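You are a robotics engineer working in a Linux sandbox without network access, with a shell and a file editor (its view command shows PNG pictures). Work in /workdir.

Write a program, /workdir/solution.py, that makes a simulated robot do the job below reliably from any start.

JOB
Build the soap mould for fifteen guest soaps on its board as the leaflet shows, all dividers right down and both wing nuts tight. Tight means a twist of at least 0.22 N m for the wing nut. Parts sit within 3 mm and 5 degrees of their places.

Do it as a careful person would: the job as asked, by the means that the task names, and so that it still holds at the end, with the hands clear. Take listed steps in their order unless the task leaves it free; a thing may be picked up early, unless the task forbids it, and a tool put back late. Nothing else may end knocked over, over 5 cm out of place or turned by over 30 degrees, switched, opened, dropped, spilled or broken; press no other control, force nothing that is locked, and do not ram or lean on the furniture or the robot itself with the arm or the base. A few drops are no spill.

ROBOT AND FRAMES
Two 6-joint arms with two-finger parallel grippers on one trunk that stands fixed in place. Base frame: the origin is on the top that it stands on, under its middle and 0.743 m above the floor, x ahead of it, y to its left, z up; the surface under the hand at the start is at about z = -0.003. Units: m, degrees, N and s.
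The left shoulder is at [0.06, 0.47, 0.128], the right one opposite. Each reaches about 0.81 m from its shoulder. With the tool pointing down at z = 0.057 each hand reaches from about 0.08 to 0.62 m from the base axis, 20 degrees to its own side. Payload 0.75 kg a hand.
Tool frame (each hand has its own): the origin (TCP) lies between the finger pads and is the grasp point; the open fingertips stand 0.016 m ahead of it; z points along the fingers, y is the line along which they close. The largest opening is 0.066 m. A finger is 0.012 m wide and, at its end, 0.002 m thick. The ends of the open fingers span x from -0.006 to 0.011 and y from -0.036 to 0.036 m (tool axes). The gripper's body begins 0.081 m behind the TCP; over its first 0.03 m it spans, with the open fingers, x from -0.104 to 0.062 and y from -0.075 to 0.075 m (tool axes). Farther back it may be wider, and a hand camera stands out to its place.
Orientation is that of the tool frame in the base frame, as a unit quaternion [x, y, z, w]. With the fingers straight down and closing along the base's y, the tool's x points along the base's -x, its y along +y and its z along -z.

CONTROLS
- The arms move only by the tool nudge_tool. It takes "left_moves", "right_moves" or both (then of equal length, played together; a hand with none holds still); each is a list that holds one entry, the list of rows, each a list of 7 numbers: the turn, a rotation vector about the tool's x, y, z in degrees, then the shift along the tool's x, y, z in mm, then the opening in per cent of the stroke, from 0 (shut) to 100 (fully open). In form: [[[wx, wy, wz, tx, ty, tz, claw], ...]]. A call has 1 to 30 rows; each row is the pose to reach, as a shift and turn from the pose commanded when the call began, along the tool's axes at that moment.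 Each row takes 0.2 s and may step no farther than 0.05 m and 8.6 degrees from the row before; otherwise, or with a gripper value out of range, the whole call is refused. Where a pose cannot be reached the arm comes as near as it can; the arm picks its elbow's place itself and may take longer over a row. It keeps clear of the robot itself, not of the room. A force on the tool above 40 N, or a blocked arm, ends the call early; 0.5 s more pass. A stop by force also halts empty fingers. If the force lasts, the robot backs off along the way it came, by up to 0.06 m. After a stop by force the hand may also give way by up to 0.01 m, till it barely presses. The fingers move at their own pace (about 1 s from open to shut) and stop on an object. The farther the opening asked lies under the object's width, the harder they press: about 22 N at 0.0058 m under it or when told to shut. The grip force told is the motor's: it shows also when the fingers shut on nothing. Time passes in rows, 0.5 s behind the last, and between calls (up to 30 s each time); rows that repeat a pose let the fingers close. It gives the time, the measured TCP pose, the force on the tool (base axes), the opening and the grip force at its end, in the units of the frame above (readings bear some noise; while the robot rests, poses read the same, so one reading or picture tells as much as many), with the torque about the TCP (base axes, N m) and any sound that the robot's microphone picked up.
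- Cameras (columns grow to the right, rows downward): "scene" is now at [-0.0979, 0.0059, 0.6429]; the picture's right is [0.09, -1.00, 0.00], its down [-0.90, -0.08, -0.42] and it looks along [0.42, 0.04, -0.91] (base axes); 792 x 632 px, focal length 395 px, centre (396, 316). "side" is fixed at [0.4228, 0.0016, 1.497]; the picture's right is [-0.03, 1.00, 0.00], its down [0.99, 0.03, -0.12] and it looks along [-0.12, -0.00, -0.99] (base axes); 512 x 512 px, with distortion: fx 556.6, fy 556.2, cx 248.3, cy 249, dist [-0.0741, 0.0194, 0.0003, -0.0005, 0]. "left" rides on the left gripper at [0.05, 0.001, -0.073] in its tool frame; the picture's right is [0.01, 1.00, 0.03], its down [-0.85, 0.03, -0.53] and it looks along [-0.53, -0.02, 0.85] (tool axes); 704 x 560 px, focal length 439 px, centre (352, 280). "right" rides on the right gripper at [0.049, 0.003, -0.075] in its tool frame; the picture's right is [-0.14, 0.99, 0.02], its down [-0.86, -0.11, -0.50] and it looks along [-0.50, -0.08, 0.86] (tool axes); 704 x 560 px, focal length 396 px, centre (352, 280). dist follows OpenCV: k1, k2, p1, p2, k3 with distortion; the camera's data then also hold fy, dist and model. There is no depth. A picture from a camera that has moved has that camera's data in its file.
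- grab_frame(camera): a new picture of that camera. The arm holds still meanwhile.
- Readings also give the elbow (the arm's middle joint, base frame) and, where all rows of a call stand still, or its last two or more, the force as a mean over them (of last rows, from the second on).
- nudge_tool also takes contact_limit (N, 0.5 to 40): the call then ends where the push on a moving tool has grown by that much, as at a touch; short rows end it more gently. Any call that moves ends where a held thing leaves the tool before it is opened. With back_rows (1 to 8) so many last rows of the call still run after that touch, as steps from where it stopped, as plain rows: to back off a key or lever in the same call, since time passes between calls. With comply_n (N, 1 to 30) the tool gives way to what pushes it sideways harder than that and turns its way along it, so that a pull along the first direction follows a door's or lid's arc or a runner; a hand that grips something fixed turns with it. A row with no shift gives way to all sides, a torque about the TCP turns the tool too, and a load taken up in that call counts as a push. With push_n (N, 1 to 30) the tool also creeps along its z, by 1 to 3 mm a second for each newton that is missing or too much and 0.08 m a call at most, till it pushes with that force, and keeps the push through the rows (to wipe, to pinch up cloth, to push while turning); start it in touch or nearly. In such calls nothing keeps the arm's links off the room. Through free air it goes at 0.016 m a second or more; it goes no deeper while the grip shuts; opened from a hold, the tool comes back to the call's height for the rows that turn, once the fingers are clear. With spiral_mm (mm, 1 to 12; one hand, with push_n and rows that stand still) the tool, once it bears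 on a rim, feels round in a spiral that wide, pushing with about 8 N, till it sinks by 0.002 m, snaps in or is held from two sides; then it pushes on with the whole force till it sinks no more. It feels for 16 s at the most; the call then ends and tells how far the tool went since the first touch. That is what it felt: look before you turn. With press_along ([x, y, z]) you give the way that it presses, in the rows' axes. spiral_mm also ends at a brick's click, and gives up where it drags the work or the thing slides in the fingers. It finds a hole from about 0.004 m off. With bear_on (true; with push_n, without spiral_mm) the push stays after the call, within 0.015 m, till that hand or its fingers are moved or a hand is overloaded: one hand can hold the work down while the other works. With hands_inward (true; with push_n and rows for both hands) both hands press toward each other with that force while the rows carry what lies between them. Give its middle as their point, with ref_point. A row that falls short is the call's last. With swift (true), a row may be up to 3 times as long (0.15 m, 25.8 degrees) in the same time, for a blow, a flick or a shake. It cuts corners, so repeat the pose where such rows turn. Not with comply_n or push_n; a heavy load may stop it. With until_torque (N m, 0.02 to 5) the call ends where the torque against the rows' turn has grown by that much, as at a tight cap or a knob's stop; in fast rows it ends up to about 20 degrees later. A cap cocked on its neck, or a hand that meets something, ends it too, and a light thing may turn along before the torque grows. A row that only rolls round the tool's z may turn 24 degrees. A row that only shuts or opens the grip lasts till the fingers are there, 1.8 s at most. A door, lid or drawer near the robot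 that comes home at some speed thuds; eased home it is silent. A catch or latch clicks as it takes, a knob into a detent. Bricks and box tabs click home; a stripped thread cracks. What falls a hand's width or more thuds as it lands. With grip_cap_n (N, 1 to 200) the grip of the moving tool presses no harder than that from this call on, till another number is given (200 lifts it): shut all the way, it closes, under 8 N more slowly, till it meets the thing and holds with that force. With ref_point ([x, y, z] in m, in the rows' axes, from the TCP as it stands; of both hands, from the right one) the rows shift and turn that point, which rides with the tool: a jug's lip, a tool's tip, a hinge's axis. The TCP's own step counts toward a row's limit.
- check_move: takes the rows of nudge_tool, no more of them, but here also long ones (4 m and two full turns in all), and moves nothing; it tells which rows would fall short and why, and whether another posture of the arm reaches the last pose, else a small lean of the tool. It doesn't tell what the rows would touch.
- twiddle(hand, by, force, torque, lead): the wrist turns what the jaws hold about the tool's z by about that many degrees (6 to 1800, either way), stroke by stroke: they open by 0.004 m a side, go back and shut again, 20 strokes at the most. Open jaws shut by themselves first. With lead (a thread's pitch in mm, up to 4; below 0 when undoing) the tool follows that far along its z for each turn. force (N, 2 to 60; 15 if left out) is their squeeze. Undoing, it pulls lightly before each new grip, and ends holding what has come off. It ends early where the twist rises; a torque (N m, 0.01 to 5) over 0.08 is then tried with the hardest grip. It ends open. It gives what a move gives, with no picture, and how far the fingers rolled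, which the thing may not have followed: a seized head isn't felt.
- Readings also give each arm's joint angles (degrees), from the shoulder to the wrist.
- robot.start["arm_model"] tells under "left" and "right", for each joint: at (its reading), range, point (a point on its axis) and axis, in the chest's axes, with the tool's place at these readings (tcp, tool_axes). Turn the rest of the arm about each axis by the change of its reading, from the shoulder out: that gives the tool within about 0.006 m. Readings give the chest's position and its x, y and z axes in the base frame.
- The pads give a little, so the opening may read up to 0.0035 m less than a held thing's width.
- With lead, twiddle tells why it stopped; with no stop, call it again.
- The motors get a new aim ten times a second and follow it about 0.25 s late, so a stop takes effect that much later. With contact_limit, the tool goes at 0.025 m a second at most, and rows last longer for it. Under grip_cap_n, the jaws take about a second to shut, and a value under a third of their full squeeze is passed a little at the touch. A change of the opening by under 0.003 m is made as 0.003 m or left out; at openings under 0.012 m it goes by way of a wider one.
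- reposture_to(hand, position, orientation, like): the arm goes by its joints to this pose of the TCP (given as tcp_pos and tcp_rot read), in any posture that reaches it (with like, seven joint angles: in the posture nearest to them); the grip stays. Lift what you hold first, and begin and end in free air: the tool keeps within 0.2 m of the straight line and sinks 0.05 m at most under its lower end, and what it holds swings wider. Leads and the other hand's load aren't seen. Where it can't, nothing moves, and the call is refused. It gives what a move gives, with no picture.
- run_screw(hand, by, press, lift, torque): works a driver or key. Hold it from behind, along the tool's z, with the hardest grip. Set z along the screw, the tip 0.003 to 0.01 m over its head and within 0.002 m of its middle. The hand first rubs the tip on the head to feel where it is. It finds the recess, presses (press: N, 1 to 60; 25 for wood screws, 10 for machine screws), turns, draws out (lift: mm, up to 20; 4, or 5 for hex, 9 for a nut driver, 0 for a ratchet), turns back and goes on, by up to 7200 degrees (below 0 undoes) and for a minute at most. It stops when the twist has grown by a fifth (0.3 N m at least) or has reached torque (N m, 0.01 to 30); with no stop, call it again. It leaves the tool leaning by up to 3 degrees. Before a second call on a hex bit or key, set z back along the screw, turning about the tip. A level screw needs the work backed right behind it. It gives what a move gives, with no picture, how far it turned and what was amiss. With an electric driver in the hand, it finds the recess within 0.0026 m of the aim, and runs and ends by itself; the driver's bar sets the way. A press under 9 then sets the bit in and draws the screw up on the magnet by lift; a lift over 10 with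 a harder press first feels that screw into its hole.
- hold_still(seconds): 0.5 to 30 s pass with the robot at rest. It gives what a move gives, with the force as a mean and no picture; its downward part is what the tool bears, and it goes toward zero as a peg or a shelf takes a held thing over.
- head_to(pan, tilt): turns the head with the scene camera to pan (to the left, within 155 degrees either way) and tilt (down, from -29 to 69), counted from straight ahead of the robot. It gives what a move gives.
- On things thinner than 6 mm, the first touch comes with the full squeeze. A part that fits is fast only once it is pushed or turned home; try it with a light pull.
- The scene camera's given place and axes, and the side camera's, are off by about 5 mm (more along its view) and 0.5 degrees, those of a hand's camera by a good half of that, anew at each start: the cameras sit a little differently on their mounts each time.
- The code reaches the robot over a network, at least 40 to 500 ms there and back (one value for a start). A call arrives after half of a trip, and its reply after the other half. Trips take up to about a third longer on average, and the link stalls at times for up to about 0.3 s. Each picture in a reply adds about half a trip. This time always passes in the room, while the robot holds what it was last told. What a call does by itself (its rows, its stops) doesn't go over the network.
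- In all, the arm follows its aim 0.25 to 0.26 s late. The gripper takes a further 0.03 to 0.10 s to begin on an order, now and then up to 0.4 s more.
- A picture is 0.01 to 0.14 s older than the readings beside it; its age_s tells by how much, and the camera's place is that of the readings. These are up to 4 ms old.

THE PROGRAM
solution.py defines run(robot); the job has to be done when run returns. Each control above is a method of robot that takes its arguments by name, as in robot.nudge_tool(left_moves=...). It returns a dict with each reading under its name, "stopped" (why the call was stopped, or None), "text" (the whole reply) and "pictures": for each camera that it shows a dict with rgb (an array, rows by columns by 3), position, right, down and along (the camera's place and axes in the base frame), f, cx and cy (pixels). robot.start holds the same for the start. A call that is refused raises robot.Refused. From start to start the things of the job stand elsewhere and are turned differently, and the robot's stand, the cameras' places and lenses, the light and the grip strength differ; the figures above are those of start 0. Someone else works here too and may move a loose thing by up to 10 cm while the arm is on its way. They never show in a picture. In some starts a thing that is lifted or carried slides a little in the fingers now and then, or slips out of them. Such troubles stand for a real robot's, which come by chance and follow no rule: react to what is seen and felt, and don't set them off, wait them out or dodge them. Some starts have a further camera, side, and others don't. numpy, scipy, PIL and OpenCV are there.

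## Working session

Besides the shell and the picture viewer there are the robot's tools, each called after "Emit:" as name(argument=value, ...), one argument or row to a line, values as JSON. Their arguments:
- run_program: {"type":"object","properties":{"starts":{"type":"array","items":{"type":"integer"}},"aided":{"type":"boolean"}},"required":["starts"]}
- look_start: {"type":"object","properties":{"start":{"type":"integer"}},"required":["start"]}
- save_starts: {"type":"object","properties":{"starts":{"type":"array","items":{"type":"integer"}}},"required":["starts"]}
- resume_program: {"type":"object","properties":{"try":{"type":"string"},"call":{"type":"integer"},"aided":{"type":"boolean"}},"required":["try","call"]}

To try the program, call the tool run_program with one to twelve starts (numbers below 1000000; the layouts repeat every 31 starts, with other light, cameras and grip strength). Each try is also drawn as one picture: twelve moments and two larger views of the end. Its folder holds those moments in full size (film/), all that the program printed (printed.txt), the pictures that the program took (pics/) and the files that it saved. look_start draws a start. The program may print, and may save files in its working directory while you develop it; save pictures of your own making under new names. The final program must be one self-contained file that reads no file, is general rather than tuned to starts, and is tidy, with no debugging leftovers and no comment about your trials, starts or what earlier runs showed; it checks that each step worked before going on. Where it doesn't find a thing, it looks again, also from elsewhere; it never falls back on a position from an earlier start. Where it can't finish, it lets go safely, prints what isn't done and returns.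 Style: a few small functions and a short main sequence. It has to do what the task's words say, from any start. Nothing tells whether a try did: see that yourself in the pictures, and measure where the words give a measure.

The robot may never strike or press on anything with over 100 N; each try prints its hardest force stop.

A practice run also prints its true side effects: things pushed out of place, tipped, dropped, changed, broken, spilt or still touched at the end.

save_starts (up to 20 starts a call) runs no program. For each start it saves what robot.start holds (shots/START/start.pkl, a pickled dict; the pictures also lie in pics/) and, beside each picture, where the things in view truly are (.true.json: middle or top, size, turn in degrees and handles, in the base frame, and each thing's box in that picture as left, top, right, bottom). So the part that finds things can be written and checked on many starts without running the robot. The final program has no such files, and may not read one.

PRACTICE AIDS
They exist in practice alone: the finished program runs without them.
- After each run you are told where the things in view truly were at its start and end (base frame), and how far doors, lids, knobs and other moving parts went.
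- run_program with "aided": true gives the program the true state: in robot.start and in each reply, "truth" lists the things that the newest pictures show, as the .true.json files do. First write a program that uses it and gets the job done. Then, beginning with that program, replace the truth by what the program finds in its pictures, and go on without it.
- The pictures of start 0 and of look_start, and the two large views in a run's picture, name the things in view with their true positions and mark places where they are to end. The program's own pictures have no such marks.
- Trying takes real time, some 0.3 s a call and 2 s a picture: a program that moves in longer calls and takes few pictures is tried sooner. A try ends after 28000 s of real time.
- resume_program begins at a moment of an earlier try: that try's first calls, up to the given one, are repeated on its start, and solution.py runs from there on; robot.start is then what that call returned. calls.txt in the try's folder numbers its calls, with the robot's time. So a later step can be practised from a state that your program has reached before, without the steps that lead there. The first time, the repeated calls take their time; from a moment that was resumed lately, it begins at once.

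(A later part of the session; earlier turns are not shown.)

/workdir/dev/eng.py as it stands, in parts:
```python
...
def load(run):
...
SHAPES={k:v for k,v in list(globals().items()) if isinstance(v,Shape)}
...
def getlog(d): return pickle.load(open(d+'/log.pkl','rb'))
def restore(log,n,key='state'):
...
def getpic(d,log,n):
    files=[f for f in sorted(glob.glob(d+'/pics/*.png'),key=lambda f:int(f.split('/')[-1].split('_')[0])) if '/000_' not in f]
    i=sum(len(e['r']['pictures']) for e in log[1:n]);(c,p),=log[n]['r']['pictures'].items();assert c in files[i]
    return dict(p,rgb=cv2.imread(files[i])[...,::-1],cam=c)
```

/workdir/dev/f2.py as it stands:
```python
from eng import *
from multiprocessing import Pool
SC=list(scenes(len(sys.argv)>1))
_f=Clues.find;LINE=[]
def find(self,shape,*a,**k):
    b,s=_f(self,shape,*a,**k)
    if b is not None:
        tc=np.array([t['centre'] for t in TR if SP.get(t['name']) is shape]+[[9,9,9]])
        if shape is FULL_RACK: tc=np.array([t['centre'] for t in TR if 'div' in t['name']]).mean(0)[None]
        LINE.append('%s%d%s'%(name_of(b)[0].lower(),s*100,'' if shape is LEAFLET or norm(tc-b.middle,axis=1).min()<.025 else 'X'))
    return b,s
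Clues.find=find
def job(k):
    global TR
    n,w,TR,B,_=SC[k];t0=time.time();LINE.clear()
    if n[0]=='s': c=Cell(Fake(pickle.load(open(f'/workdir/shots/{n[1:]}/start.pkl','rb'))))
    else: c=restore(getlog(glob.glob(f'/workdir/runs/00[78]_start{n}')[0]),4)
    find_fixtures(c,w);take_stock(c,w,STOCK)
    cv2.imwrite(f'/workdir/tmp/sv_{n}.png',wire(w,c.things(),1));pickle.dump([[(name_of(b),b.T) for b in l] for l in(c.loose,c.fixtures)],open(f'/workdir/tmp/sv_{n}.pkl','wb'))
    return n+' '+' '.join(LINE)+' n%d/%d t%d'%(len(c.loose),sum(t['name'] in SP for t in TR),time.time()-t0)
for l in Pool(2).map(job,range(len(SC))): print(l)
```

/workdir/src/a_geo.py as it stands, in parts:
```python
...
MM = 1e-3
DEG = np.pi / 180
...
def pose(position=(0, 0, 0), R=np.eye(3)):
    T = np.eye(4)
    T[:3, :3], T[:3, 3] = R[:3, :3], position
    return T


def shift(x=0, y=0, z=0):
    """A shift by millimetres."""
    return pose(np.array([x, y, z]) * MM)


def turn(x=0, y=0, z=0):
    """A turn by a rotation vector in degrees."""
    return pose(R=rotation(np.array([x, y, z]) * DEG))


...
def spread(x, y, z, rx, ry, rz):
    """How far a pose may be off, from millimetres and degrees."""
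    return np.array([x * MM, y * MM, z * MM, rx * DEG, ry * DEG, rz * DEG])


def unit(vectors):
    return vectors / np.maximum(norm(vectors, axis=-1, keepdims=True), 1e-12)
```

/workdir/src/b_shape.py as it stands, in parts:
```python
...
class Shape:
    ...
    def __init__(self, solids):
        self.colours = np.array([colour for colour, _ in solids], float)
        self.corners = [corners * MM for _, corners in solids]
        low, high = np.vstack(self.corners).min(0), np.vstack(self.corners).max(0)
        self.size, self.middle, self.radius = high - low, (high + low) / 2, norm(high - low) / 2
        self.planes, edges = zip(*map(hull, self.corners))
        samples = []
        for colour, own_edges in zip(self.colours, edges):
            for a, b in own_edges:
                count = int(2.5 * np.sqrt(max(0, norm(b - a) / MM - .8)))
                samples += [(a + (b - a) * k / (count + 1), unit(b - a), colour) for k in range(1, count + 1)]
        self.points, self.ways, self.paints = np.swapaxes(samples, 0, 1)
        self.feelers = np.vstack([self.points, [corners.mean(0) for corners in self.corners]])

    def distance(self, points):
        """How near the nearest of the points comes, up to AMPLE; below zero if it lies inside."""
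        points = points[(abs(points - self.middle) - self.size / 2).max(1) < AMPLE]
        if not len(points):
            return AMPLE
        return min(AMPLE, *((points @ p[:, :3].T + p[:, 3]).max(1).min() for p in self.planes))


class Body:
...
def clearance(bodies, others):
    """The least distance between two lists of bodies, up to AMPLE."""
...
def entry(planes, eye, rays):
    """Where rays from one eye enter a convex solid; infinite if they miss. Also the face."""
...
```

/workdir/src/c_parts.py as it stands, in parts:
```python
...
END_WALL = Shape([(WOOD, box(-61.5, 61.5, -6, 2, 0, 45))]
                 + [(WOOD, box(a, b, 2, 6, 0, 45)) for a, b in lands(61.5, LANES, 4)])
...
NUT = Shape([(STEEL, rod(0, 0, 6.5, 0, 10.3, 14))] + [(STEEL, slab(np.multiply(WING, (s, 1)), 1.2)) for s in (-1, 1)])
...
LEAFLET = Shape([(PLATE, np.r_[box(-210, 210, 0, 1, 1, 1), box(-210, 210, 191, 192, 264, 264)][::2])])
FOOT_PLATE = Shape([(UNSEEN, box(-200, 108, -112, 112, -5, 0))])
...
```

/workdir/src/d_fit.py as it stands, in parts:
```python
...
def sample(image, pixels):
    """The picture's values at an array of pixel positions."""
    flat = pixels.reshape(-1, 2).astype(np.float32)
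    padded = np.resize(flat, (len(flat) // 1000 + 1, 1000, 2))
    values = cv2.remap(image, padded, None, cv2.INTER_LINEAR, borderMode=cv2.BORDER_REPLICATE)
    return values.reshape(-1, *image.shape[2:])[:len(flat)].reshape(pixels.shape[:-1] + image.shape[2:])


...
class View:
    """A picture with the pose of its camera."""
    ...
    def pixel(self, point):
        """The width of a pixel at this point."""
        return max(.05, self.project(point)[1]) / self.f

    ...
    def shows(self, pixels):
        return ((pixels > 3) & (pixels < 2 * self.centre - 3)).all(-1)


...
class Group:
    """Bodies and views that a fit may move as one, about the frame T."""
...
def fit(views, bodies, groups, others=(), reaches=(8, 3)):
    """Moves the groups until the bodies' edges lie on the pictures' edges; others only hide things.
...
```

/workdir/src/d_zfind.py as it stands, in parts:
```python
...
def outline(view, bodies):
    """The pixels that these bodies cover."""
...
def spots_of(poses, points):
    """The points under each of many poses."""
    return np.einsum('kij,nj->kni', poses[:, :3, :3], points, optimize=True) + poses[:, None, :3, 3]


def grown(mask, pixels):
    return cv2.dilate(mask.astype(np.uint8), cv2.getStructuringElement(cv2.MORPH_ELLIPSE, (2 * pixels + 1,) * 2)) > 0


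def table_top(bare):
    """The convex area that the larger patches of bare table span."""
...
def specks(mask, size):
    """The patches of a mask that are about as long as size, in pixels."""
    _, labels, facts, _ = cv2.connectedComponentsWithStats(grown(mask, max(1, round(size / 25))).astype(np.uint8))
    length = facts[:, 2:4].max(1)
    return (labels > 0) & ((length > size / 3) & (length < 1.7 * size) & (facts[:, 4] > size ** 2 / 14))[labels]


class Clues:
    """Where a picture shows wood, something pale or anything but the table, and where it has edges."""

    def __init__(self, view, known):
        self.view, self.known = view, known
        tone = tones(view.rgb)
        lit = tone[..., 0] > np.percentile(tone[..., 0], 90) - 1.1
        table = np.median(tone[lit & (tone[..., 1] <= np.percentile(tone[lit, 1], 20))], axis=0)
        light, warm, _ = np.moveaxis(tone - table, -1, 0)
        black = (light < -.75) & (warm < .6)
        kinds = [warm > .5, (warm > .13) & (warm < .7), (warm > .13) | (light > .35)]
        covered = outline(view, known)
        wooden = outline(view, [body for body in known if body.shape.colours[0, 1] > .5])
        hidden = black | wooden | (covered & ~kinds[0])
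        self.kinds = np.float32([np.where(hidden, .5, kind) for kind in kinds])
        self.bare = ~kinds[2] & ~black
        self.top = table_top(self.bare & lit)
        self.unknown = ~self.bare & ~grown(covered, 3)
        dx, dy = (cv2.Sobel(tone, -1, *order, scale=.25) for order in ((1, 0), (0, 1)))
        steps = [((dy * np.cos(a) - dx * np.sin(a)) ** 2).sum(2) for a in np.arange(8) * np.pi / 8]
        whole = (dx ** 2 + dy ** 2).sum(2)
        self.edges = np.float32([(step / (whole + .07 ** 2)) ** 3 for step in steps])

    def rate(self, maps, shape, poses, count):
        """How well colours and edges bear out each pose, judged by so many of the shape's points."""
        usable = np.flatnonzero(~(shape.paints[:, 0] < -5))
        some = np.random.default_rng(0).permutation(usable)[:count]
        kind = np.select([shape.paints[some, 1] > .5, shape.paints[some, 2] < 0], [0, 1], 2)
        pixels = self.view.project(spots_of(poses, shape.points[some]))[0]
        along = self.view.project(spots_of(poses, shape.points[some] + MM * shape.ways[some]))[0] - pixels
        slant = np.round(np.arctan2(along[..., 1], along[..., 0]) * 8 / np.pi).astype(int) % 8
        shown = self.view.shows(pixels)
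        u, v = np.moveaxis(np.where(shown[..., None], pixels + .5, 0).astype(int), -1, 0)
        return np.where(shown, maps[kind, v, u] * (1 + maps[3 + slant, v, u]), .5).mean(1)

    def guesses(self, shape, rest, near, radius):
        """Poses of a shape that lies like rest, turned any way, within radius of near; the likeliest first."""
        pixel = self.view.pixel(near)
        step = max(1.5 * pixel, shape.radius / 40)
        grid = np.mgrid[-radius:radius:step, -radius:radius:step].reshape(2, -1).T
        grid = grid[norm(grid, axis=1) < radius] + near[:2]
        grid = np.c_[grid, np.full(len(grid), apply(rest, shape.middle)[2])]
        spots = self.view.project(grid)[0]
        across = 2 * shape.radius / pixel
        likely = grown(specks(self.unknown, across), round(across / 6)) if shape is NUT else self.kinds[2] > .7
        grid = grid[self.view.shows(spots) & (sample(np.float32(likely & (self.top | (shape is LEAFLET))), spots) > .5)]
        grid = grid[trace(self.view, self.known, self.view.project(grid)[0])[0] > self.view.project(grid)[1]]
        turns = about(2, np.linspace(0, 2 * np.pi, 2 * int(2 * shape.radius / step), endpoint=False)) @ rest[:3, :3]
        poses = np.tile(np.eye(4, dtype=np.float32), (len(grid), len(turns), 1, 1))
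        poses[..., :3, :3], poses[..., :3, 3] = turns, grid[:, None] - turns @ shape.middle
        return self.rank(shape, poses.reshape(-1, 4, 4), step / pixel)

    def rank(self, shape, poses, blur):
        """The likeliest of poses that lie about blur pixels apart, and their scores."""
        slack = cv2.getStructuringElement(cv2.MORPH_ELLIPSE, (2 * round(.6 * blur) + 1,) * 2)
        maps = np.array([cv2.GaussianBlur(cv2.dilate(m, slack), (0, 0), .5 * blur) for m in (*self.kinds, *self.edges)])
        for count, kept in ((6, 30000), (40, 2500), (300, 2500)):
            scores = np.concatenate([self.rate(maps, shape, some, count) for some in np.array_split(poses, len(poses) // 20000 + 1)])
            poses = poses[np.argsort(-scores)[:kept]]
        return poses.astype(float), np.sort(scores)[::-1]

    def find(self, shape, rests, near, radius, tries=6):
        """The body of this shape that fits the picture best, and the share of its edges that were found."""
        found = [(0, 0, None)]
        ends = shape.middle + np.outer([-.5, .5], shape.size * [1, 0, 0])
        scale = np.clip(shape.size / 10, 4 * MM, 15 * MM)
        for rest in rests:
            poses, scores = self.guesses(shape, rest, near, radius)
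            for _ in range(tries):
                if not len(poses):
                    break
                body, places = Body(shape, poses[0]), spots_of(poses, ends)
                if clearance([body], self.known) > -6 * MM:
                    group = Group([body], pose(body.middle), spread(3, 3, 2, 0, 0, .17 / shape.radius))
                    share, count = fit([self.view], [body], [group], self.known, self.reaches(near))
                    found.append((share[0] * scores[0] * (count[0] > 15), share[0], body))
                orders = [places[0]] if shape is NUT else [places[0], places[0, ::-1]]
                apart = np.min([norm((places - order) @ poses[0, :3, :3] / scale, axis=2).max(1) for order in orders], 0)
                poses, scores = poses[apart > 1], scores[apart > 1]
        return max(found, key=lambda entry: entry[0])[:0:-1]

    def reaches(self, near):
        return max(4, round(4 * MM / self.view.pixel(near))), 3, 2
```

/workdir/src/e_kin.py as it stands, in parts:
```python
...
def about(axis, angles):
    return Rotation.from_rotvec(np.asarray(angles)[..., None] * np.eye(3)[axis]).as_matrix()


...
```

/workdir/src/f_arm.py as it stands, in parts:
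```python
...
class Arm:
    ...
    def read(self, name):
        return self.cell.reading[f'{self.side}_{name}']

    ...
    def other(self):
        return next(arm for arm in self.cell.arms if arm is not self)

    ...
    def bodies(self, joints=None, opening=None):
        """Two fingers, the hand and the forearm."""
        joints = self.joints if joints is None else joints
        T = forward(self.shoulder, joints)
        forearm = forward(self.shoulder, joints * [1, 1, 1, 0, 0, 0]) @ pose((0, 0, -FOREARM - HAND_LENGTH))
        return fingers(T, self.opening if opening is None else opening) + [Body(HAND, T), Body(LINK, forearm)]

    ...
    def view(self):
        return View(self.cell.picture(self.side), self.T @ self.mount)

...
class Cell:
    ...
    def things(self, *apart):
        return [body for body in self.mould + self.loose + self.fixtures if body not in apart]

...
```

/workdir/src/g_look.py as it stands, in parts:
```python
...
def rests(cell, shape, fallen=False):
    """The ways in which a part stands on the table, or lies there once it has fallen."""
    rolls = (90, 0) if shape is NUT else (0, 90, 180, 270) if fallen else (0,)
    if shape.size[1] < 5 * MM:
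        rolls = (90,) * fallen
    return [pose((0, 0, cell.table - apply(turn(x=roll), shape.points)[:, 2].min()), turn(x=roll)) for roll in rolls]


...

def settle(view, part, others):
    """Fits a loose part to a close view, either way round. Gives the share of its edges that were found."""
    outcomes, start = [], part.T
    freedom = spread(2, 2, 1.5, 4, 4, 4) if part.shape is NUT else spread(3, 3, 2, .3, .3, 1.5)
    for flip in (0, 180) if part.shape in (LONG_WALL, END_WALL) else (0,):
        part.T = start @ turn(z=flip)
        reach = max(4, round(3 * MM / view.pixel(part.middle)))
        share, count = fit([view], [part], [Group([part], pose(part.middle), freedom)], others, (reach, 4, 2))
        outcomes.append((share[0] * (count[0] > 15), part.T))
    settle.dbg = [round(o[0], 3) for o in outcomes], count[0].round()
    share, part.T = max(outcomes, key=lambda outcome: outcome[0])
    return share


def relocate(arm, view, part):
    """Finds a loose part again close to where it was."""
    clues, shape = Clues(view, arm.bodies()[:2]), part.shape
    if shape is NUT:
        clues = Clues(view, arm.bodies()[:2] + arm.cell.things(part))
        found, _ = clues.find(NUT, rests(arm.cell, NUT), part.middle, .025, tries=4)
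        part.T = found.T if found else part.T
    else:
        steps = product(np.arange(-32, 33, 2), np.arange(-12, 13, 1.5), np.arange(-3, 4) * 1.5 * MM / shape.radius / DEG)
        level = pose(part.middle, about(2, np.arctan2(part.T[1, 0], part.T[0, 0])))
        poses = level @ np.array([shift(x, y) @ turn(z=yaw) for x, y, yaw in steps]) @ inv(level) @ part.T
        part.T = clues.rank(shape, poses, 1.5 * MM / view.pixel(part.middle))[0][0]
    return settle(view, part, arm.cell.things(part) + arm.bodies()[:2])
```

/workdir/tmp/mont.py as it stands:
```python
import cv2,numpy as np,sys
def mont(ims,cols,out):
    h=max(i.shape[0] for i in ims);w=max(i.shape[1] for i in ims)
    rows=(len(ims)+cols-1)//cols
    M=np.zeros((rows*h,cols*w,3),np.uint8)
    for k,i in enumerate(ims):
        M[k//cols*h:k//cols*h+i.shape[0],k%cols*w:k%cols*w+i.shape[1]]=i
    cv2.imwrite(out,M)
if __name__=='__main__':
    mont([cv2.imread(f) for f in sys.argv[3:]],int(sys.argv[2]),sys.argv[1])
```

View /workdir/tmp/m.png

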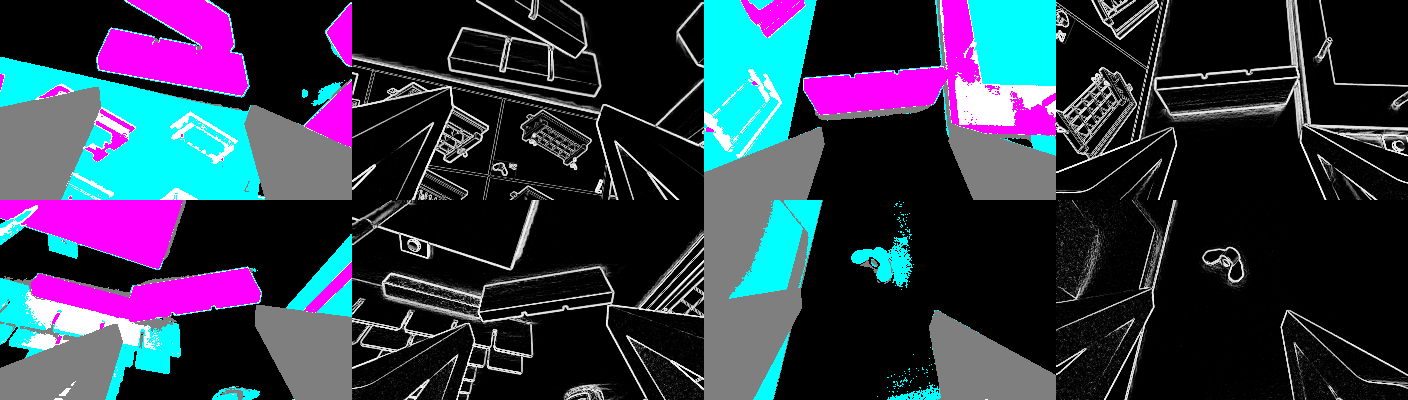

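```bash
cd /workdir && python3 - <<'E'
s=open('src/d_zfind.py').read()
a=s.index('        kinds = [warm');b=s.index('    def rate')
s=s[:a]+'''        kinds = [warm > .5, (warm > .13) & (warm < .7), (warm > .16) | (light > .35)]
        bare = ~kinds[2] & ~black
        self.top = ~grown(~table_top(bare & lit), 3)
        covered = outline(view, known)
        hidden = black | (covered & ~kinds[0]) | outline(view, [body for body in known if body.shape.colours[0, 1] > .5])
        self.kinds = np.float32([np.where(hidden, .5, kind * np.where(self.top, 1, .7)) for kind in kinds])
        dx, dy = (cv2.Sobel(tone, -1, *order, scale=.25) for order in ((1, 0), (0, 1)))
        steps = [((dy * np.cos(a) - dx * np.sin(a)) ** 2).sum(2) for a in np.arange(8) * np.pi / 8]
        whole = (dx ** 2 + dy ** 2).sum(2)
        self.edges = np.float32([(step / (whole + .07 ** 2)) ** 3 for step in steps])
        self.odd, self.sharp = (mask & ~grown(covered, 3) for mask in (~bare, whole > .2 ** 2))

    def likely(self, shape, across):
        """Where the middle of a shape may show that is so many pixels across."""
        if shape is not NUT:
            return (self.kinds[2] > .6) & (self.top | (shape is LEAFLET))
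        seeds = self.sharp if across > 45 else specks(self.odd, across) | specks(self.sharp, across)
        return grown(seeds, round(across / 7)) & self.top

'''+s[b:]
a=s.index('        across = 2 * shape');b=s.index('        grid = grid[trace')
s=s[:a]+'''        grid = grid[self.view.shows(spots) & (sample(np.float32(self.likely(shape, 2 * shape.radius / pixel)), spots) > .5)]
'''+s[b:]
s=s.replace("step = max(1.5 * pixel, shape.radius / 40)","step = max(1.5 * pixel, shape.radius / 40, MM)")
s=s.replace("grid = grid[norm(grid, axis=1) < radius] + near[:2]","grid = grid[(norm(grid, axis=1) < radius) & (grid[:, 0] + near[0] > -.07)] + near[:2]")
open('src/d_zfind.py','w').write(s)
s=open('src/g_look.py').read()
s=s[:s.index('def settle')]+'''def settle(view, part, others):
    """Fits a loose part to a close view. Gives the share of its edges that were found."""
    freedom = spread(2, 2, 1.5, 4, 4, 4) if part.shape is NUT else spread(3, 3, 2, .3, .3, 1.5)
    reach = max(4, round(3 * MM / view.pixel(part.middle)))
    share, count = fit([view], [part], [Group([part], pose(part.middle), freedom)], others, (reach, 4, 2))
    return share[0] * (count[0] > 15)


def nearby(part, flip):
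    """Poses round about a part's own, with the part turned end for end by flip degrees."""
    level = pose(part.middle, about(2, np.arctan2(part.T[1, 0], part.T[0, 0])))
    shifts = np.array([shift(x, y) for x in np.arange(-32, 33, 2) for y in np.arange(-12, 13, 1.5)])
    turns = np.array([turn(z=k * 1.5 * MM / part.shape.radius / DEG) for k in range(-3, 4)])
    return (level @ shifts[:, None] @ turns @ inv(level) @ part.T @ turn(z=flip)).reshape(-1, 4, 4)


def relocate(arm, view, part):
    """Finds a loose part again close to where it was, and which way round it is. Tells whether it is there."""
    others, outcomes = arm.cell.things(part) + arm.bodies()[:2], []
    if part.shape is NUT:
        clues = Clues(view, arm.bodies()[:2])
        trials = [clues.find(NUT, [rest], part.middle, .02, tries=4)[0] for rest in rests(arm.cell, NUT)]
    else:
        clues, blur = Clues(view, arm.bodies()[:2]), 1.5 * MM / view.pixel(part.middle)
        trials = [Body(part.shape, clues.rank(part.shape, nearby(part, flip), blur)[0][0]) for flip in (0, 180)]
    outcomes = [(settle(view, trial, others), trial.T) for trial in trials if trial]
    settle.dbg = [[o[0] for o in outcomes]]
    share, T = max(outcomes, key=lambda outcome: outcome[0], default=(0, None))
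    if share > .65:
        part.T = T
    return share > .65


'''
open('src/g_look.py','w').write(s)
E
cd dev && OMP_NUM_THREADS=1 python3 f2.py && OMP_NUM_THREADS=1 python3 f4.py | grep -e '^end' -e '^wing' | sed 's/d\[[^]]*\]//g'
```

```text
12 l78 f98 l99 l99 b100 b93 e100 e47X n97 n98 n13/14 t13
13 l73 f90 l89 l85 b100 b100 e99 e99 n97 n98 n14/14 t12
16 l67 f96 l98 l99 b98 b91 e99 e97 n97 n92 n14/14 t11
2 l53 f95 l96 l90 b94 b98 e97 e98 n82X n96 n14/14 t16
21 l42 f97 l99 l99 b100 b99 e90 e95 n84X n95 n14/14 t13
26 l49 f92 l99 l99 b99 b99 e98 e100 n95 n86X n14/14 t18
28 l74 f88 l98 l99 b100 b99 e98 e98 n98 n81X n14/14 t12
3 l55 f98 l97 l96 b100 b93 e94 e86 n69X n12/14 t15
30 l69 f94 l91 l95 b91 b95 e99 e99 n91 n95 n14/14 t11
4 l46 f88 l98 l94 b99 b99 e99 e88 n99 n79X n14/14 t17
8 l45 f95 l98 l96 b99 b95 e95 e99 n98 n75X n14/14 t19
9 l55 f94 l98 l97 b100 b98 e100 e97 n73X n12/14 t15
0 l39 f94 l96 l98 b93 b100 e99 e100 n69X n12/14 t15multiprocessing.pool.RemoteTraceback: 
"""
Traceback (most recent call last):
  File "/workdir/dev/f4.py", line 9, in job
    b=min([b for b in c.loose if b.shape is SP[t['name']]],key=lambda b:norm(b.middle-t['centre']))
ValueError: min() iterable argument is empty
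"""

The above exception was the direct cause of the following exception:

Traceback (most recent call last):
  File "/workdir/dev/f4.py", line 17, in <module>
    R=sum(Pool(2).map(job,sorted(glob.glob('/workdir/runs/008*'))+['/workdir/runs/007_start0']),[])
          ~~~~~~~~~~~^^^^^^^^^^^^^^^^^^^^^^^^^^^^^^^^^^^^^^^^^^^^^^^^^^^^^^^^^^^^^^^^^^^^^^^^^^
ValueError: min() iterable argument is empty
```

```bash
cd /workdir && python3 - <<'E'
s=open('src/d_zfind.py').read()
s=s.replace("kind * np.where(self.top, 1, .7))","kind)")
s=s.replace("specks(self.odd, across) | specks(self.sharp, across)","specks(self.odd, across)").replace("(warm > .16) | (light","(warm > .13) | (light")
s=s.replace("((6, 30000), (40, 2500), (300, 2500))","((8, 50000), (40, 5000), (300, 5000))")
a=s.index('    def find(');b=s.index('    def reaches')
s=s[:a]+'''    def find(self, shape, rests, near, radius, tries=5):
        """The body of this shape that fits the picture best, and the share of its edges that were found."""
        found, reach = [(0, 0, None)], max(4, round(4 * MM / self.view.pixel(near)))
        for rest in rests:
            poses, scores = self.guesses(shape, rest, near, radius)
            for k in unlike(shape, poses, tries):
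                body = Body(shape, poses[k])
                if clearance([body], [other for other in self.known if other.shape is not FOOT_PLATE]) > -6 * MM:
                    group = Group([body], pose(body.middle), spread(3, 3, 2, 0, 0, .17 / shape.radius))
                    share, count = fit([self.view], [body], [group], self.known, (reach, 3, 2))
                    found.append((share[0] * scores[k] * (count[0] > 15), share[0], body))
        _, share, body = max(found, key=lambda entry: entry[0])
        return body, share


'''
s=s.replace('''class Clues:''','''def unlike(shape, poses, count):
    """Of ranked poses, the first few that differ from each other, and as many again at other places."""
    ends = spots_of(poses, shape.middle + np.outer([-.5, .5], shape.size * [1, 0, 0]))
    scale, chosen = np.clip(shape.size / 10, 4 * MM, 15 * MM), []
    differing, elsewhere = np.ones((2, len(poses)), bool)
    for left in [differing] * count + [elsewhere] * count:
        for k in np.flatnonzero(left)[:1]:
            chosen.append(k)
            for order in [ends[k]] if shape is NUT else [ends[k], ends[k, ::-1]]:
                differing &= norm((ends - order) @ poses[k, :3, :3] / scale, axis=2).max(1) > 1
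            elsewhere &= norm((ends - ends[k]).mean(1), axis=1) > .04
    return chosen


class Clues:''')
open('src/d_zfind.py','w').write(s)
E
sed -i 's/b=min(\[b for b in c.loose if b.shape is SP\[t\[.name.\]\]\],/b=min([b for b in c.loose if b.shape is SP[t["name"]]]+[Body(SP[t["name"]],shift(z=900))],/' dev/f4.py
cd dev && OMP_NUM_THREADS=1 python3 f2.py && OMP_NUM_THREADS=1 python3 f4.py 2>&1| grep -e '^end' -e '^wing' -e Error | sed 's/d\[[^]]*\]//g'
```

```text
12 l78 f98 l99 l99 b100 b93 e100 e99 n97 n98 n14/14 t16
13 l73 f90 l89 l85 b100 b100 e99 e99 n97 n98 n14/14 t18
16 l73 f96 l98 l99 b98 b91 e99 e97 n97 n90 n14/14 t17
2 l76 f95 l98 l90 b94 b98 e98 e98 n96 n99 n14/14 t16
21 l82 f97 l99 l99 b100 b99 e90 e95 n95 n92 n14/14 t16
26 l75 f92 l99 l99 b99 b99 e97 e100 n95 n94 n14/14 t18
28 l47 f88 l98 l99 b100 b99 e93 e98 n98 n98 n14/14 t25
3 l75 f98 l97 l96 b100 b93 e94 e86 n99 n97 n14/14 t18
30 l69 f94 l91 l95 b91 b95 e99 e99 n91 n95 n14/14 t16
4 l54 f88 l98 l94 b99 b99 e99 e88 n99 n95 n14/14 t27
8 l49 f95 l98 l96 b99 b95 e95 e99 n98 n98 n14/14 t28
9 l56 f94 l98 l97 b100 b98 e100 e97 n94 n97 n14/14 t27
0 l55 f94 l96 l98 b93 b100 e99 e100 n97 n98 n14/14 t26
end wall 12/31 0.99 0.79  y180; 12/69 0.98 0.84  y179; 13/33 0.99 0.13  y180; 16/68 0.98 0.07  y180; 16/70 1.00 0.82  y179; 2/32 0.99 0.81  y179; 21/30 1.00 0.09  y179; 21/34 0.09 0.98  y179; 26/34 0.99 0.13  y179; 26/71 1.00 0.82  y179; 28/30 0.82 0.13  y0; 28/68 0.98 0.08  y180; 3/34 0.15 0.99  y180; 30/33 0.42 0.78  y0; 4/72 0.86 1.00  y180; 4/74 0.99 0.08  y180; 8/34 0.99 0.15  y180; 8/76 0.88 0.73  y180; 9/72 1.00 0.32  y179; 9/75 0.93 0.80  y179; 0/31 1.00 0.86  y181; 0/70 0.11 0.79  y0
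wing nut 12/41 0.88 0.32  y0 up-0.0/90; 12/43 0.93 0.53  y-3 up0.0/90; 16/41 0.91 0.45  y-1 up-0.0/90; 16/43 0.90 0.31  y-2 up-0.0/90; 26/44 0.93 0.33  y-1 up0.0/90; 26/46 0.91 0.46  y-1 up0.0/90; 28/40 0.59 0.85  y-1 up1.0/0; 28/42 0.96 0.32  y0 up0.0/90; 4/37 0.95 0.38  y0 up0.0/90; 4/40 0.92 0.44  y0 up-0.0/90; 8/46 0.96 0.47  y1 up-0.0/90; 8/48 0.90 0.30  y0 up0.0/90; 9/38 0.89 0.33  y0 up0.0/90; 9/40 0.90 0.41  y0 up0.0/90; 0/41 0.88 0.48  y0 up0.0/90; 0/43 0.82 0.38  y0 up0.0/90
```

```bash
cd /workdir/dev; cat > t.py <<'E'
from eng import *
for s,n in(('28',30),('0',70)):
    d=glob.glob(f'/workdir/runs/00[78]_start{s}')[0];log=getlog(d);L,F=pickle.load(open(f'/workdir/tmp/sv_{s}.pkl','rb'));e=log[n]
    t=e['target'];c=restore(log,n);c.loose=[Body(SHAPES[a],T) for a,T in L];c.fixtures=[Body(SHAPES[a],T) for a,T in F]
    p=getpic(d,log,n);arm=c.arms[p['cam']=='right'];w=View(p,arm.T@arm.mount)
    b=min(c.loose,key=lambda b:norm(b.middle-t['centre']))
    cl=Clues(w,arm.bodies()[:2])
    for fl in(0,180):
        P,S=cl.rank(END_WALL,nearby(b,fl),1.5*MM/w.pixel(b.middle));print(S[0],(P[0]-b.T)[:3,3]/MM,cl.rank(END_WALL,(b.T@turn(z=fl))[None],3)[1])
print(len(END_WALL.points),(abs(END_WALL.ways)>.9).sum(0))
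E
python3 t.py
```

```text
1.3446367 [0. 0. 0.] [1.35]
1.2888764 [-0.5   5.98  0.  ] [1.24]
1.2322537 [-5.63  5.34  0.  ] [1.18]
1.2675446 [-1.7  -1.05  0.  ] [1.2]
612 [284  72 256]
```

```bash
cd /workdir && python3 - <<'E'
s=open('src/b_shape.py').read()
s=s.replace('''        self.points, self.ways, self.paints = np.swapaxes(samples, 0, 1)
''','''        samples = np.swapaxes(samples, 0, 1)
        self.points, self.ways, self.paints = samples[:, ~self.seam(*samples)]
''')
s=s.replace('''    def distance(self, points):''','''    def seam(self, points, ways, paints):
        """Which edge points lie where solids of one colour join without showing an edge."""
        first = unit(np.cross(ways, [.31, .57, .76]))
        ring = points + .01 * MM * np.array([np.cos(a) * first + np.sin(a) * np.cross(ways, first) for a in np.arange(32) * np.pi / 16])
        inside = np.any([((ring @ planes[:, :3].T + planes[:, 3]).max(2) < 0) & (paints == colour).all(1)
                         for planes, colour in zip(self.planes, self.colours)], axis=0)
        return np.isin(inside.sum(0), (16, 32))

    def distance(self, points):''')
open('src/b_shape.py','w').write(s)
s=open('src/g_look.py').read()
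s=s.replace('''        trials = [Body(part.shape, clues.rank(part.shape, nearby(part, flip), blur)[0][0]) for flip in (0, 180)]
''','''        poses = [clues.rank(part.shape, nearby(part, flip), blur)[0][0] for flip in (0, 180)]
        trials = [Body(part.shape, T @ turn(z=flip)) for T in poses for flip in (0, 180)]
''')
open('src/g_look.py','w').write(s)
E
cd dev && OMP_NUM_THREADS=1 python3 t.py; OMP_NUM_THREADS=1 python3 f2.py && OMP_NUM_THREADS=1 python3 f4.py 2>&1| sed 's/d\[[^]]*\]//g; s/[0-9]*\/[0-9]* //g; s/  y1[78].//g; s/  y0//g'
```

```text
1.3302221 [ 0.13 -1.49  0.  ] [1.29]
1.3227732 [0. 0. 0.] [1.33]
1.3218749 [-1.7  -1.05  0.  ] [1.22]
1.3046792 [-0.92 -2.33  0.  ] [1.2]
410 [146  72 192]
12 l78 f98 l99 l99 b100 b93 e99 e90 n97 n98 n14/14 t15
13 l73 f90 l98 l85 b100 b100 e99 e99 n97 n98 n14/14 t16
16 l73 f96 l98 l99 b98 b91 e91 e90 n97 n90 n14/14 t15
2 l76 f95 l98 l90 b93 b98 e97 e98 n96 n99 n14/14 t15
21 l82 f97 l99 l99 b100 b99 e89 e95 n95 n92 n14/14 t15
26 l75 f92 l99 l99 b99 b99 e97 e100 n95 n94 n14/14 t17
28 l47 f88 l98 l99 b100 b99 e93 e98 n98 n98 n14/14 t23
3 l75 f98 l97 l96 b100 b93 e95 e86 n99 n97 n14/14 t17
30 l69 f94 l91 l95 b92 b95 e99 e99 n91 n95 n14/14 t16
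4 l54 f88 l98 l85 b99 b99 e99 e87 n99 n95 n14/14 t25
8 l49 f95 l98 l96 b99 b95 e95 e99 n98 n98 n14/14 t27
9 l56 f94 l98 l97 b100 b98 e100 e97 n94 n97 n14/14 t24
0 l55 f94 l96 l98 b94 b100 e99 e88 n97 n98 n14/14 t23
long wall 1.00 0.63 0.63 1.00; 0.92 0.56 0.56 0.92; 0.99 0.64 0.64 1.00; 0.93 0.61 0.63 0.93; 0.98 0.67 0.67 0.98; 0.99 0.62 0.62 0.99; 1.00 0.69 0.70 1.00; 0.93 0.59 0.59 0.93; 0.99 0.61 0.61 0.99; 0.97 0.58 0.58 0.97; 0.99 0.67 0.67 0.99; 0.92 0.57 0.57 0.92; 1.00 0.62 0.61 1.00; 0.96 0.59 0.59 0.96; 0.94 0.64 0.63 0.94; 0.92 0.61 0.61 0.92; 0.99 0.72 0.71 0.99; 0.95 0.59 0.66 0.96; 0.99 0.69 0.69 0.99; 0.67 0.97 0.97 0.67; 0.98 0.58 0.59 0.98; 0.98 0.59 0.59 0.98; 1.00 0.63 0.63 1.00; 1.00 0.61 0.61 1.00; 0.99 0.59 0.59 0.99; 0.97 0.60 0.60 0.97
end wall 0.99 0.78 0.78 1.00; 0.84 0.99 0.99 0.84; 0.99 0.92 0.92 0.99; 0.88 0.98 0.98 0.88; 0.82 1.00 1.00 0.82; 0.99 0.81 0.81 0.99; 1.00 0.92 0.92 1.00; 0.98 0.92 0.92 0.98; 0.99 0.93 0.93 0.99; 1.00 0.82 0.82 1.00; 0.82 0.98 0.98 0.82; 0.98 0.92 0.92 0.98; 0.93 0.99 0.99 0.93; 0.97 0.78 0.78 0.97; 0.86 1.00 1.00 0.86; 0.99 0.90 0.90 0.99; 0.98 0.91 0.91 0.98; 0.88 0.73 0.73 0.88; 1.00 0.92 0.92 1.00; 0.93 0.80 0.80 0.93; 0.86 1.00 1.00 0.86; 0.90 0.80 0.79 0.90
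long divider 0.92 0.92 0.92 0.92; 0.91 0.91 0.91 0.91; 0.93 0.93 0.93 0.93; 0.89 0.89 0.89 0.89; 0.92 0.92 0.92 0.92; 0.94 0.94 0.94 0.94; 0.91 0.91 0.91 0.91; 0.94 0.94 0.94 0.94
short divider 0.91 0.91 0.91 0.91; 0.96 0.96 0.96 0.96; 0.97 0.97 0.97 0.97  y-1; 0.96 0.96 0.96 0.96; 0.96 0.96 0.96 0.96; 0.94 0.94 0.94 0.94; 0.94 0.94 0.94 0.94; 0.96 0.96 0.96 0.96
clamp bar 0.94 0.94 0.94 0.94; 0.99 0.99 0.99 0.99; 0.98 0.98 0.98 0.98; 0.99 0.99 0.99 0.99; 0.89 0.89 0.89 0.89; 0.99 0.99 0.99 0.99; 0.85 0.85 0.85 0.85; 0.99 0.99 0.99 0.99; 0.99 0.99 0.99 0.99; 1.00 1.00 1.00 1.00; 1.00 1.00 1.00 1.00  y-1; 1.00 1.00 1.00 1.00; 1.00 1.00 1.00 1.00; 1.00 1.00 1.00 1.00; 0.93 0.93 0.93 0.93; 0.99 0.99 0.99 0.99; 0.88 0.88 0.88 0.88; 0.95 0.95 0.95 0.95; 1.00 1.00 1.00 1.00; 0.99 0.99 0.99 0.99; 0.81 0.81 0.81 0.81; 0.99 0.99 0.99 0.99; 0.89 0.89 0.89 0.89; 0.99 0.99 0.99 0.99; 0.99 0.99 0.99 0.99; 1.00 1.00 1.00 1.00
wing nut 0.88 0.32 up-0.0/90; 0.93 0.53  y-3 up0.0/90; 0.91 0.45  y-1 up-0.0/90; 0.90 0.31  y-2 up-0.0/90; 0.93 0.33  y-1 up0.0/90; 0.91 0.46  y-1 up0.0/90; 0.59 0.85  y-1 up1.0/0; 0.96 0.32 up0.0/90; 0.95 0.38 up0.0/90; 0.92 0.44 up-0.0/90; 0.96 0.47  y1 up-0.0/90; 0.90 0.30 up0.0/90; 0.89 0.33 up0.0/90; 0.90 0.41 up0.0/90; 0.88 0.48 up0.0/90; 0.82 0.38 up0.0/90
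```

```bash
cd /workdir && ls && ls src dev && wc -l src/*.py && cat build.sh && cat src/a_geo.py src/b_shape.py
```

```text
__pycache__
build.sh
dev
pics
runs
shots
solution.py
src
start0
tmp
dev:
an1.py
an2.py
an3.py
an4.py
an5.py
an6.py
an7.py
eng.py
f1.py
f2.py
f3.py
f4.py
foot.py
g1.py
g2.py
g3.py
g4.py
g5.py
g6.py
h1.py
h2.py
lib0.py
lib1.py
m1.py
r1.py
t.py
vis1.py

src:
a_geo.py
b_shape.py
c_parts.py
d_fit.py
d_zfind.py
e_kin.py
f_arm.py
g_look.py
   76 src/a_geo.py
  126 src/b_shape.py
   34 src/c_parts.py
  142 src/d_fit.py
  133 src/d_zfind.py
   46 src/e_kin.py
  196 src/f_arm.py
  148 src/g_look.py
  901 total
#!/bin/sh
# build.sh [dev main file]
cd /workdir
cat src/*.py > solution.py
if [ -n "$1" ]; then cat dev/foot.py "$@" >> solution.py; fi
python3 -m py_compile solution.py && wc -l solution.py
"""Builds the soap mould: long walls, end walls, dividers, clamp bars, wing nuts.

Every thing has a model made of convex solids. The models' edges are fitted to the pictures, which
places the things and the hands' cameras far better than the arms' readings do.
"""
from copy import copy
from itertools import product

import cv2
import numpy as np
from numpy.linalg import inv, norm
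from scipy.optimize import least_squares
from scipy.spatial import ConvexHull
from scipy.spatial.transform import Rotation

MM = 1e-3
DEG = np.pi / 180


class Trouble(Exception):
    """A step did not come out as it should."""


# ---------------------------------------------------------------- poses (4 x 4 matrices)

def rotation(vector):
    return cv2.Rodrigues(np.asarray(vector, float))[0]


def rotvec(R):
    return Rotation.from_matrix(R[..., :3, :3]).as_rotvec()


def pose(position=(0, 0, 0), R=np.eye(3)):
    T = np.eye(4)
    T[:3, :3], T[:3, 3] = R[:3, :3], position
    return T


def shift(x=0, y=0, z=0):
    """A shift by millimetres."""
    return pose(np.array([x, y, z]) * MM)


def turn(x=0, y=0, z=0):
    """A turn by a rotation vector in degrees."""
    return pose(R=rotation(np.array([x, y, z]) * DEG))


def motion(step):
    return pose(step[:3], rotation(step[3:]))


def apply(T, points):
    return points @ T[:3, :3].T + T[:3, 3]


def gap(A, B):
    """Shift and turn that lead from pose A to pose B, in the outer axes."""
    return np.r_[B[:3, 3] - A[:3, 3], rotvec(B[:3, :3] @ A[:3, :3].T)]


def blend(A, B, share):
    step = gap(A, B) * share
    return pose(A[:3, 3] + step[:3], rotation(step[3:]) @ A[:3, :3])


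def spread(x, y, z, rx, ry, rz):
    """How far a pose may be off, from millimetres and degrees."""
    return np.array([x * MM, y * MM, z * MM, rx * DEG, ry * DEG, rz * DEG])


def unit(vectors):
    return vectors / np.maximum(norm(vectors, axis=-1, keepdims=True), 1e-12)


# ---------------------------------------------------------------- models of the things

# Colours against the table's: log brightness, red over blue, green over both.
TABLE, WOOD, PLANK, DARK_WOOD = (0, 0, 0), (.15, .85, .07), (0, .95, .06), (-.25, 1.05, .08)
MAT, PLATE, HOLE = (.4, .32, -.12), (.4, .35, 0), (-1, .85, .07)
BLACK, STEEL, UNSEEN = (-1.6, .2, 0), (np.nan, np.nan, np.nan), (-9, 0, 0)
AMPLE = 30 * MM


def box(x0, x1, y0, y1, z0, z1):
    return np.array(list(product((x0, x1), (y0, y1), (z0, z1))), float)


def rod(x, y, radius, z0, z1, sides=10):
    angles = np.arange(sides) * 2 * np.pi / sides
    return np.array([(x + radius * np.cos(a), y + radius * np.sin(a), z) for a in angles for z in (z0, z1)])


def slab(outline, half):
    return np.array([(x, y, z) for x, z in outline for y in (-half, half)], float)


def lands(half, middles, width):
    """The stretches that are left between slots."""
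    ends = [-half] + [m + s * width / 2 for m in middles for s in (-1, 1)] + [half]
    return list(zip(ends[::2], ends[1::2]))


def hull(corners):
    """The face planes and the edges of a convex solid."""
    planes = ConvexHull(corners).equations
    planes = planes[np.unique(planes.round(5) + 0., axis=0, return_index=True)[1]]
    touch = (abs(corners @ planes[:, :3].T + planes[:, 3]) < 1e-7).astype(int)
    return planes, corners[np.argwhere(np.triu(touch @ touch.T >= 2, 1))]


class Shape:
    """Convex solids, given as (colour, corners in mm), with sample points on their edges."""

    def __init__(self, solids):
        self.colours = np.array([colour for colour, _ in solids], float)
        self.corners = [corners * MM for _, corners in solids]
        low, high = np.vstack(self.corners).min(0), np.vstack(self.corners).max(0)
        self.size, self.middle, self.radius = high - low, (high + low) / 2, norm(high - low) / 2
        self.planes, edges = zip(*map(hull, self.corners))
        samples = []
        for colour, own_edges in zip(self.colours, edges):
            for a, b in own_edges:
                count = int(2.5 * np.sqrt(max(0, norm(b - a) / MM - .8)))
                samples += [(a + (b - a) * k / (count + 1), unit(b - a), colour) for k in range(1, count + 1)]
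        samples = np.swapaxes(samples, 0, 1)
        self.points, self.ways, self.paints = samples[:, ~self.seam(*samples)]
        self.feelers = np.vstack([self.points, [corners.mean(0) for corners in self.corners]])

    def seam(self, points, ways, paints):
        """Which edge points lie where solids of one colour join without showing an edge."""
        first = unit(np.cross(ways, [.31, .57, .76]))
        ring = points + .01 * MM * np.array([np.cos(a) * first + np.sin(a) * np.cross(ways, first) for a in np.arange(32) * np.pi / 16])
        inside = np.any([((ring @ planes[:, :3].T + planes[:, 3]).max(2) < 0) & (paints == colour).all(1)
                         for planes, colour in zip(self.planes, self.colours)], axis=0)
        return np.isin(inside.sum(0), (16, 32))

    def distance(self, points):
        """How near the nearest of the points comes, up to AMPLE; below zero if it lies inside."""
        points = points[(abs(points - self.middle) - self.size / 2).max(1) < AMPLE]
        if not len(points):
            return AMPLE
        return min(AMPLE, *((points @ p[:, :3].T + p[:, 3]).max(1).min() for p in self.planes))


class Body:
    def __init__(self, shape, T):
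        self.shape, self.T = shape, T

    @property
    def middle(self):
        return apply(self.T, self.shape.middle)

    @property
    def points(self):
        return apply(self.T, self.shape.points)


def clearance(bodies, others):
    """The least distance between two lists of bodies, up to AMPLE."""
    least, middles = AMPLE, np.array([other.middle for other in others]).reshape(-1, 3)
    for body in bodies:
        for other, apart in zip(others, norm(middles - body.middle, axis=1)):
            if apart < body.shape.radius + other.shape.radius + least:
                T = inv(other.T) @ body.T
                least = min(least, other.shape.distance(apply(T, body.shape.feelers)),
                            body.shape.distance(apply(inv(T), other.shape.feelers)))
    return least


def entry(planes, eye, rays):
    """Where rays from one eye enter a convex solid; infinite if they miss. Also the face."""
    slope = rays @ planes[:, :3].T
    slope[slope == 0] = 1e-12
    reach = -(planes[:, :3] @ eye + planes[:, 3]) / slope
    near = np.where(slope < 0, reach, -np.inf)
    depth = near.max(1)
    hit = (depth > 0) & (depth < np.where(slope > 0, reach, np.inf).min(1))
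    return np.where(hit, depth, np.inf), near.argmax(1)


def trace(view, bodies, pixels):
    """What the model shows at these pixels: depth, colour and the surface's normal."""
    rays = view.rays(pixels)
    depth, colour = np.full(len(rays), 9.), np.zeros((len(rays), 3))
    normal = np.tile([0., 0, 1], (len(rays), 1))
    for body in bodies:
        eye, R = apply(inv(body.T), view.T[:3, 3]), body.T[:3, :3]
        for corners, planes, paint in zip(body.shape.corners, body.shape.planes, body.shape.colours):
            spots, far = view.project(apply(body.T, corners))
            if far.max() < 0:
                continue
            low, high = (spots.min(0), spots.max(0)) if far.min() > MM else (-np.inf, np.inf)
            some = np.flatnonzero(((pixels >= low) & (pixels <= high)).all(1))
            reach, face = entry(planes, eye, rays[some] @ R)
            first = reach < depth[some]
            some = some[first]
            depth[some], colour[some], normal[some] = reach[first], paint, planes[face[first], :3] @ R.T
    return depth, colour, normal
```

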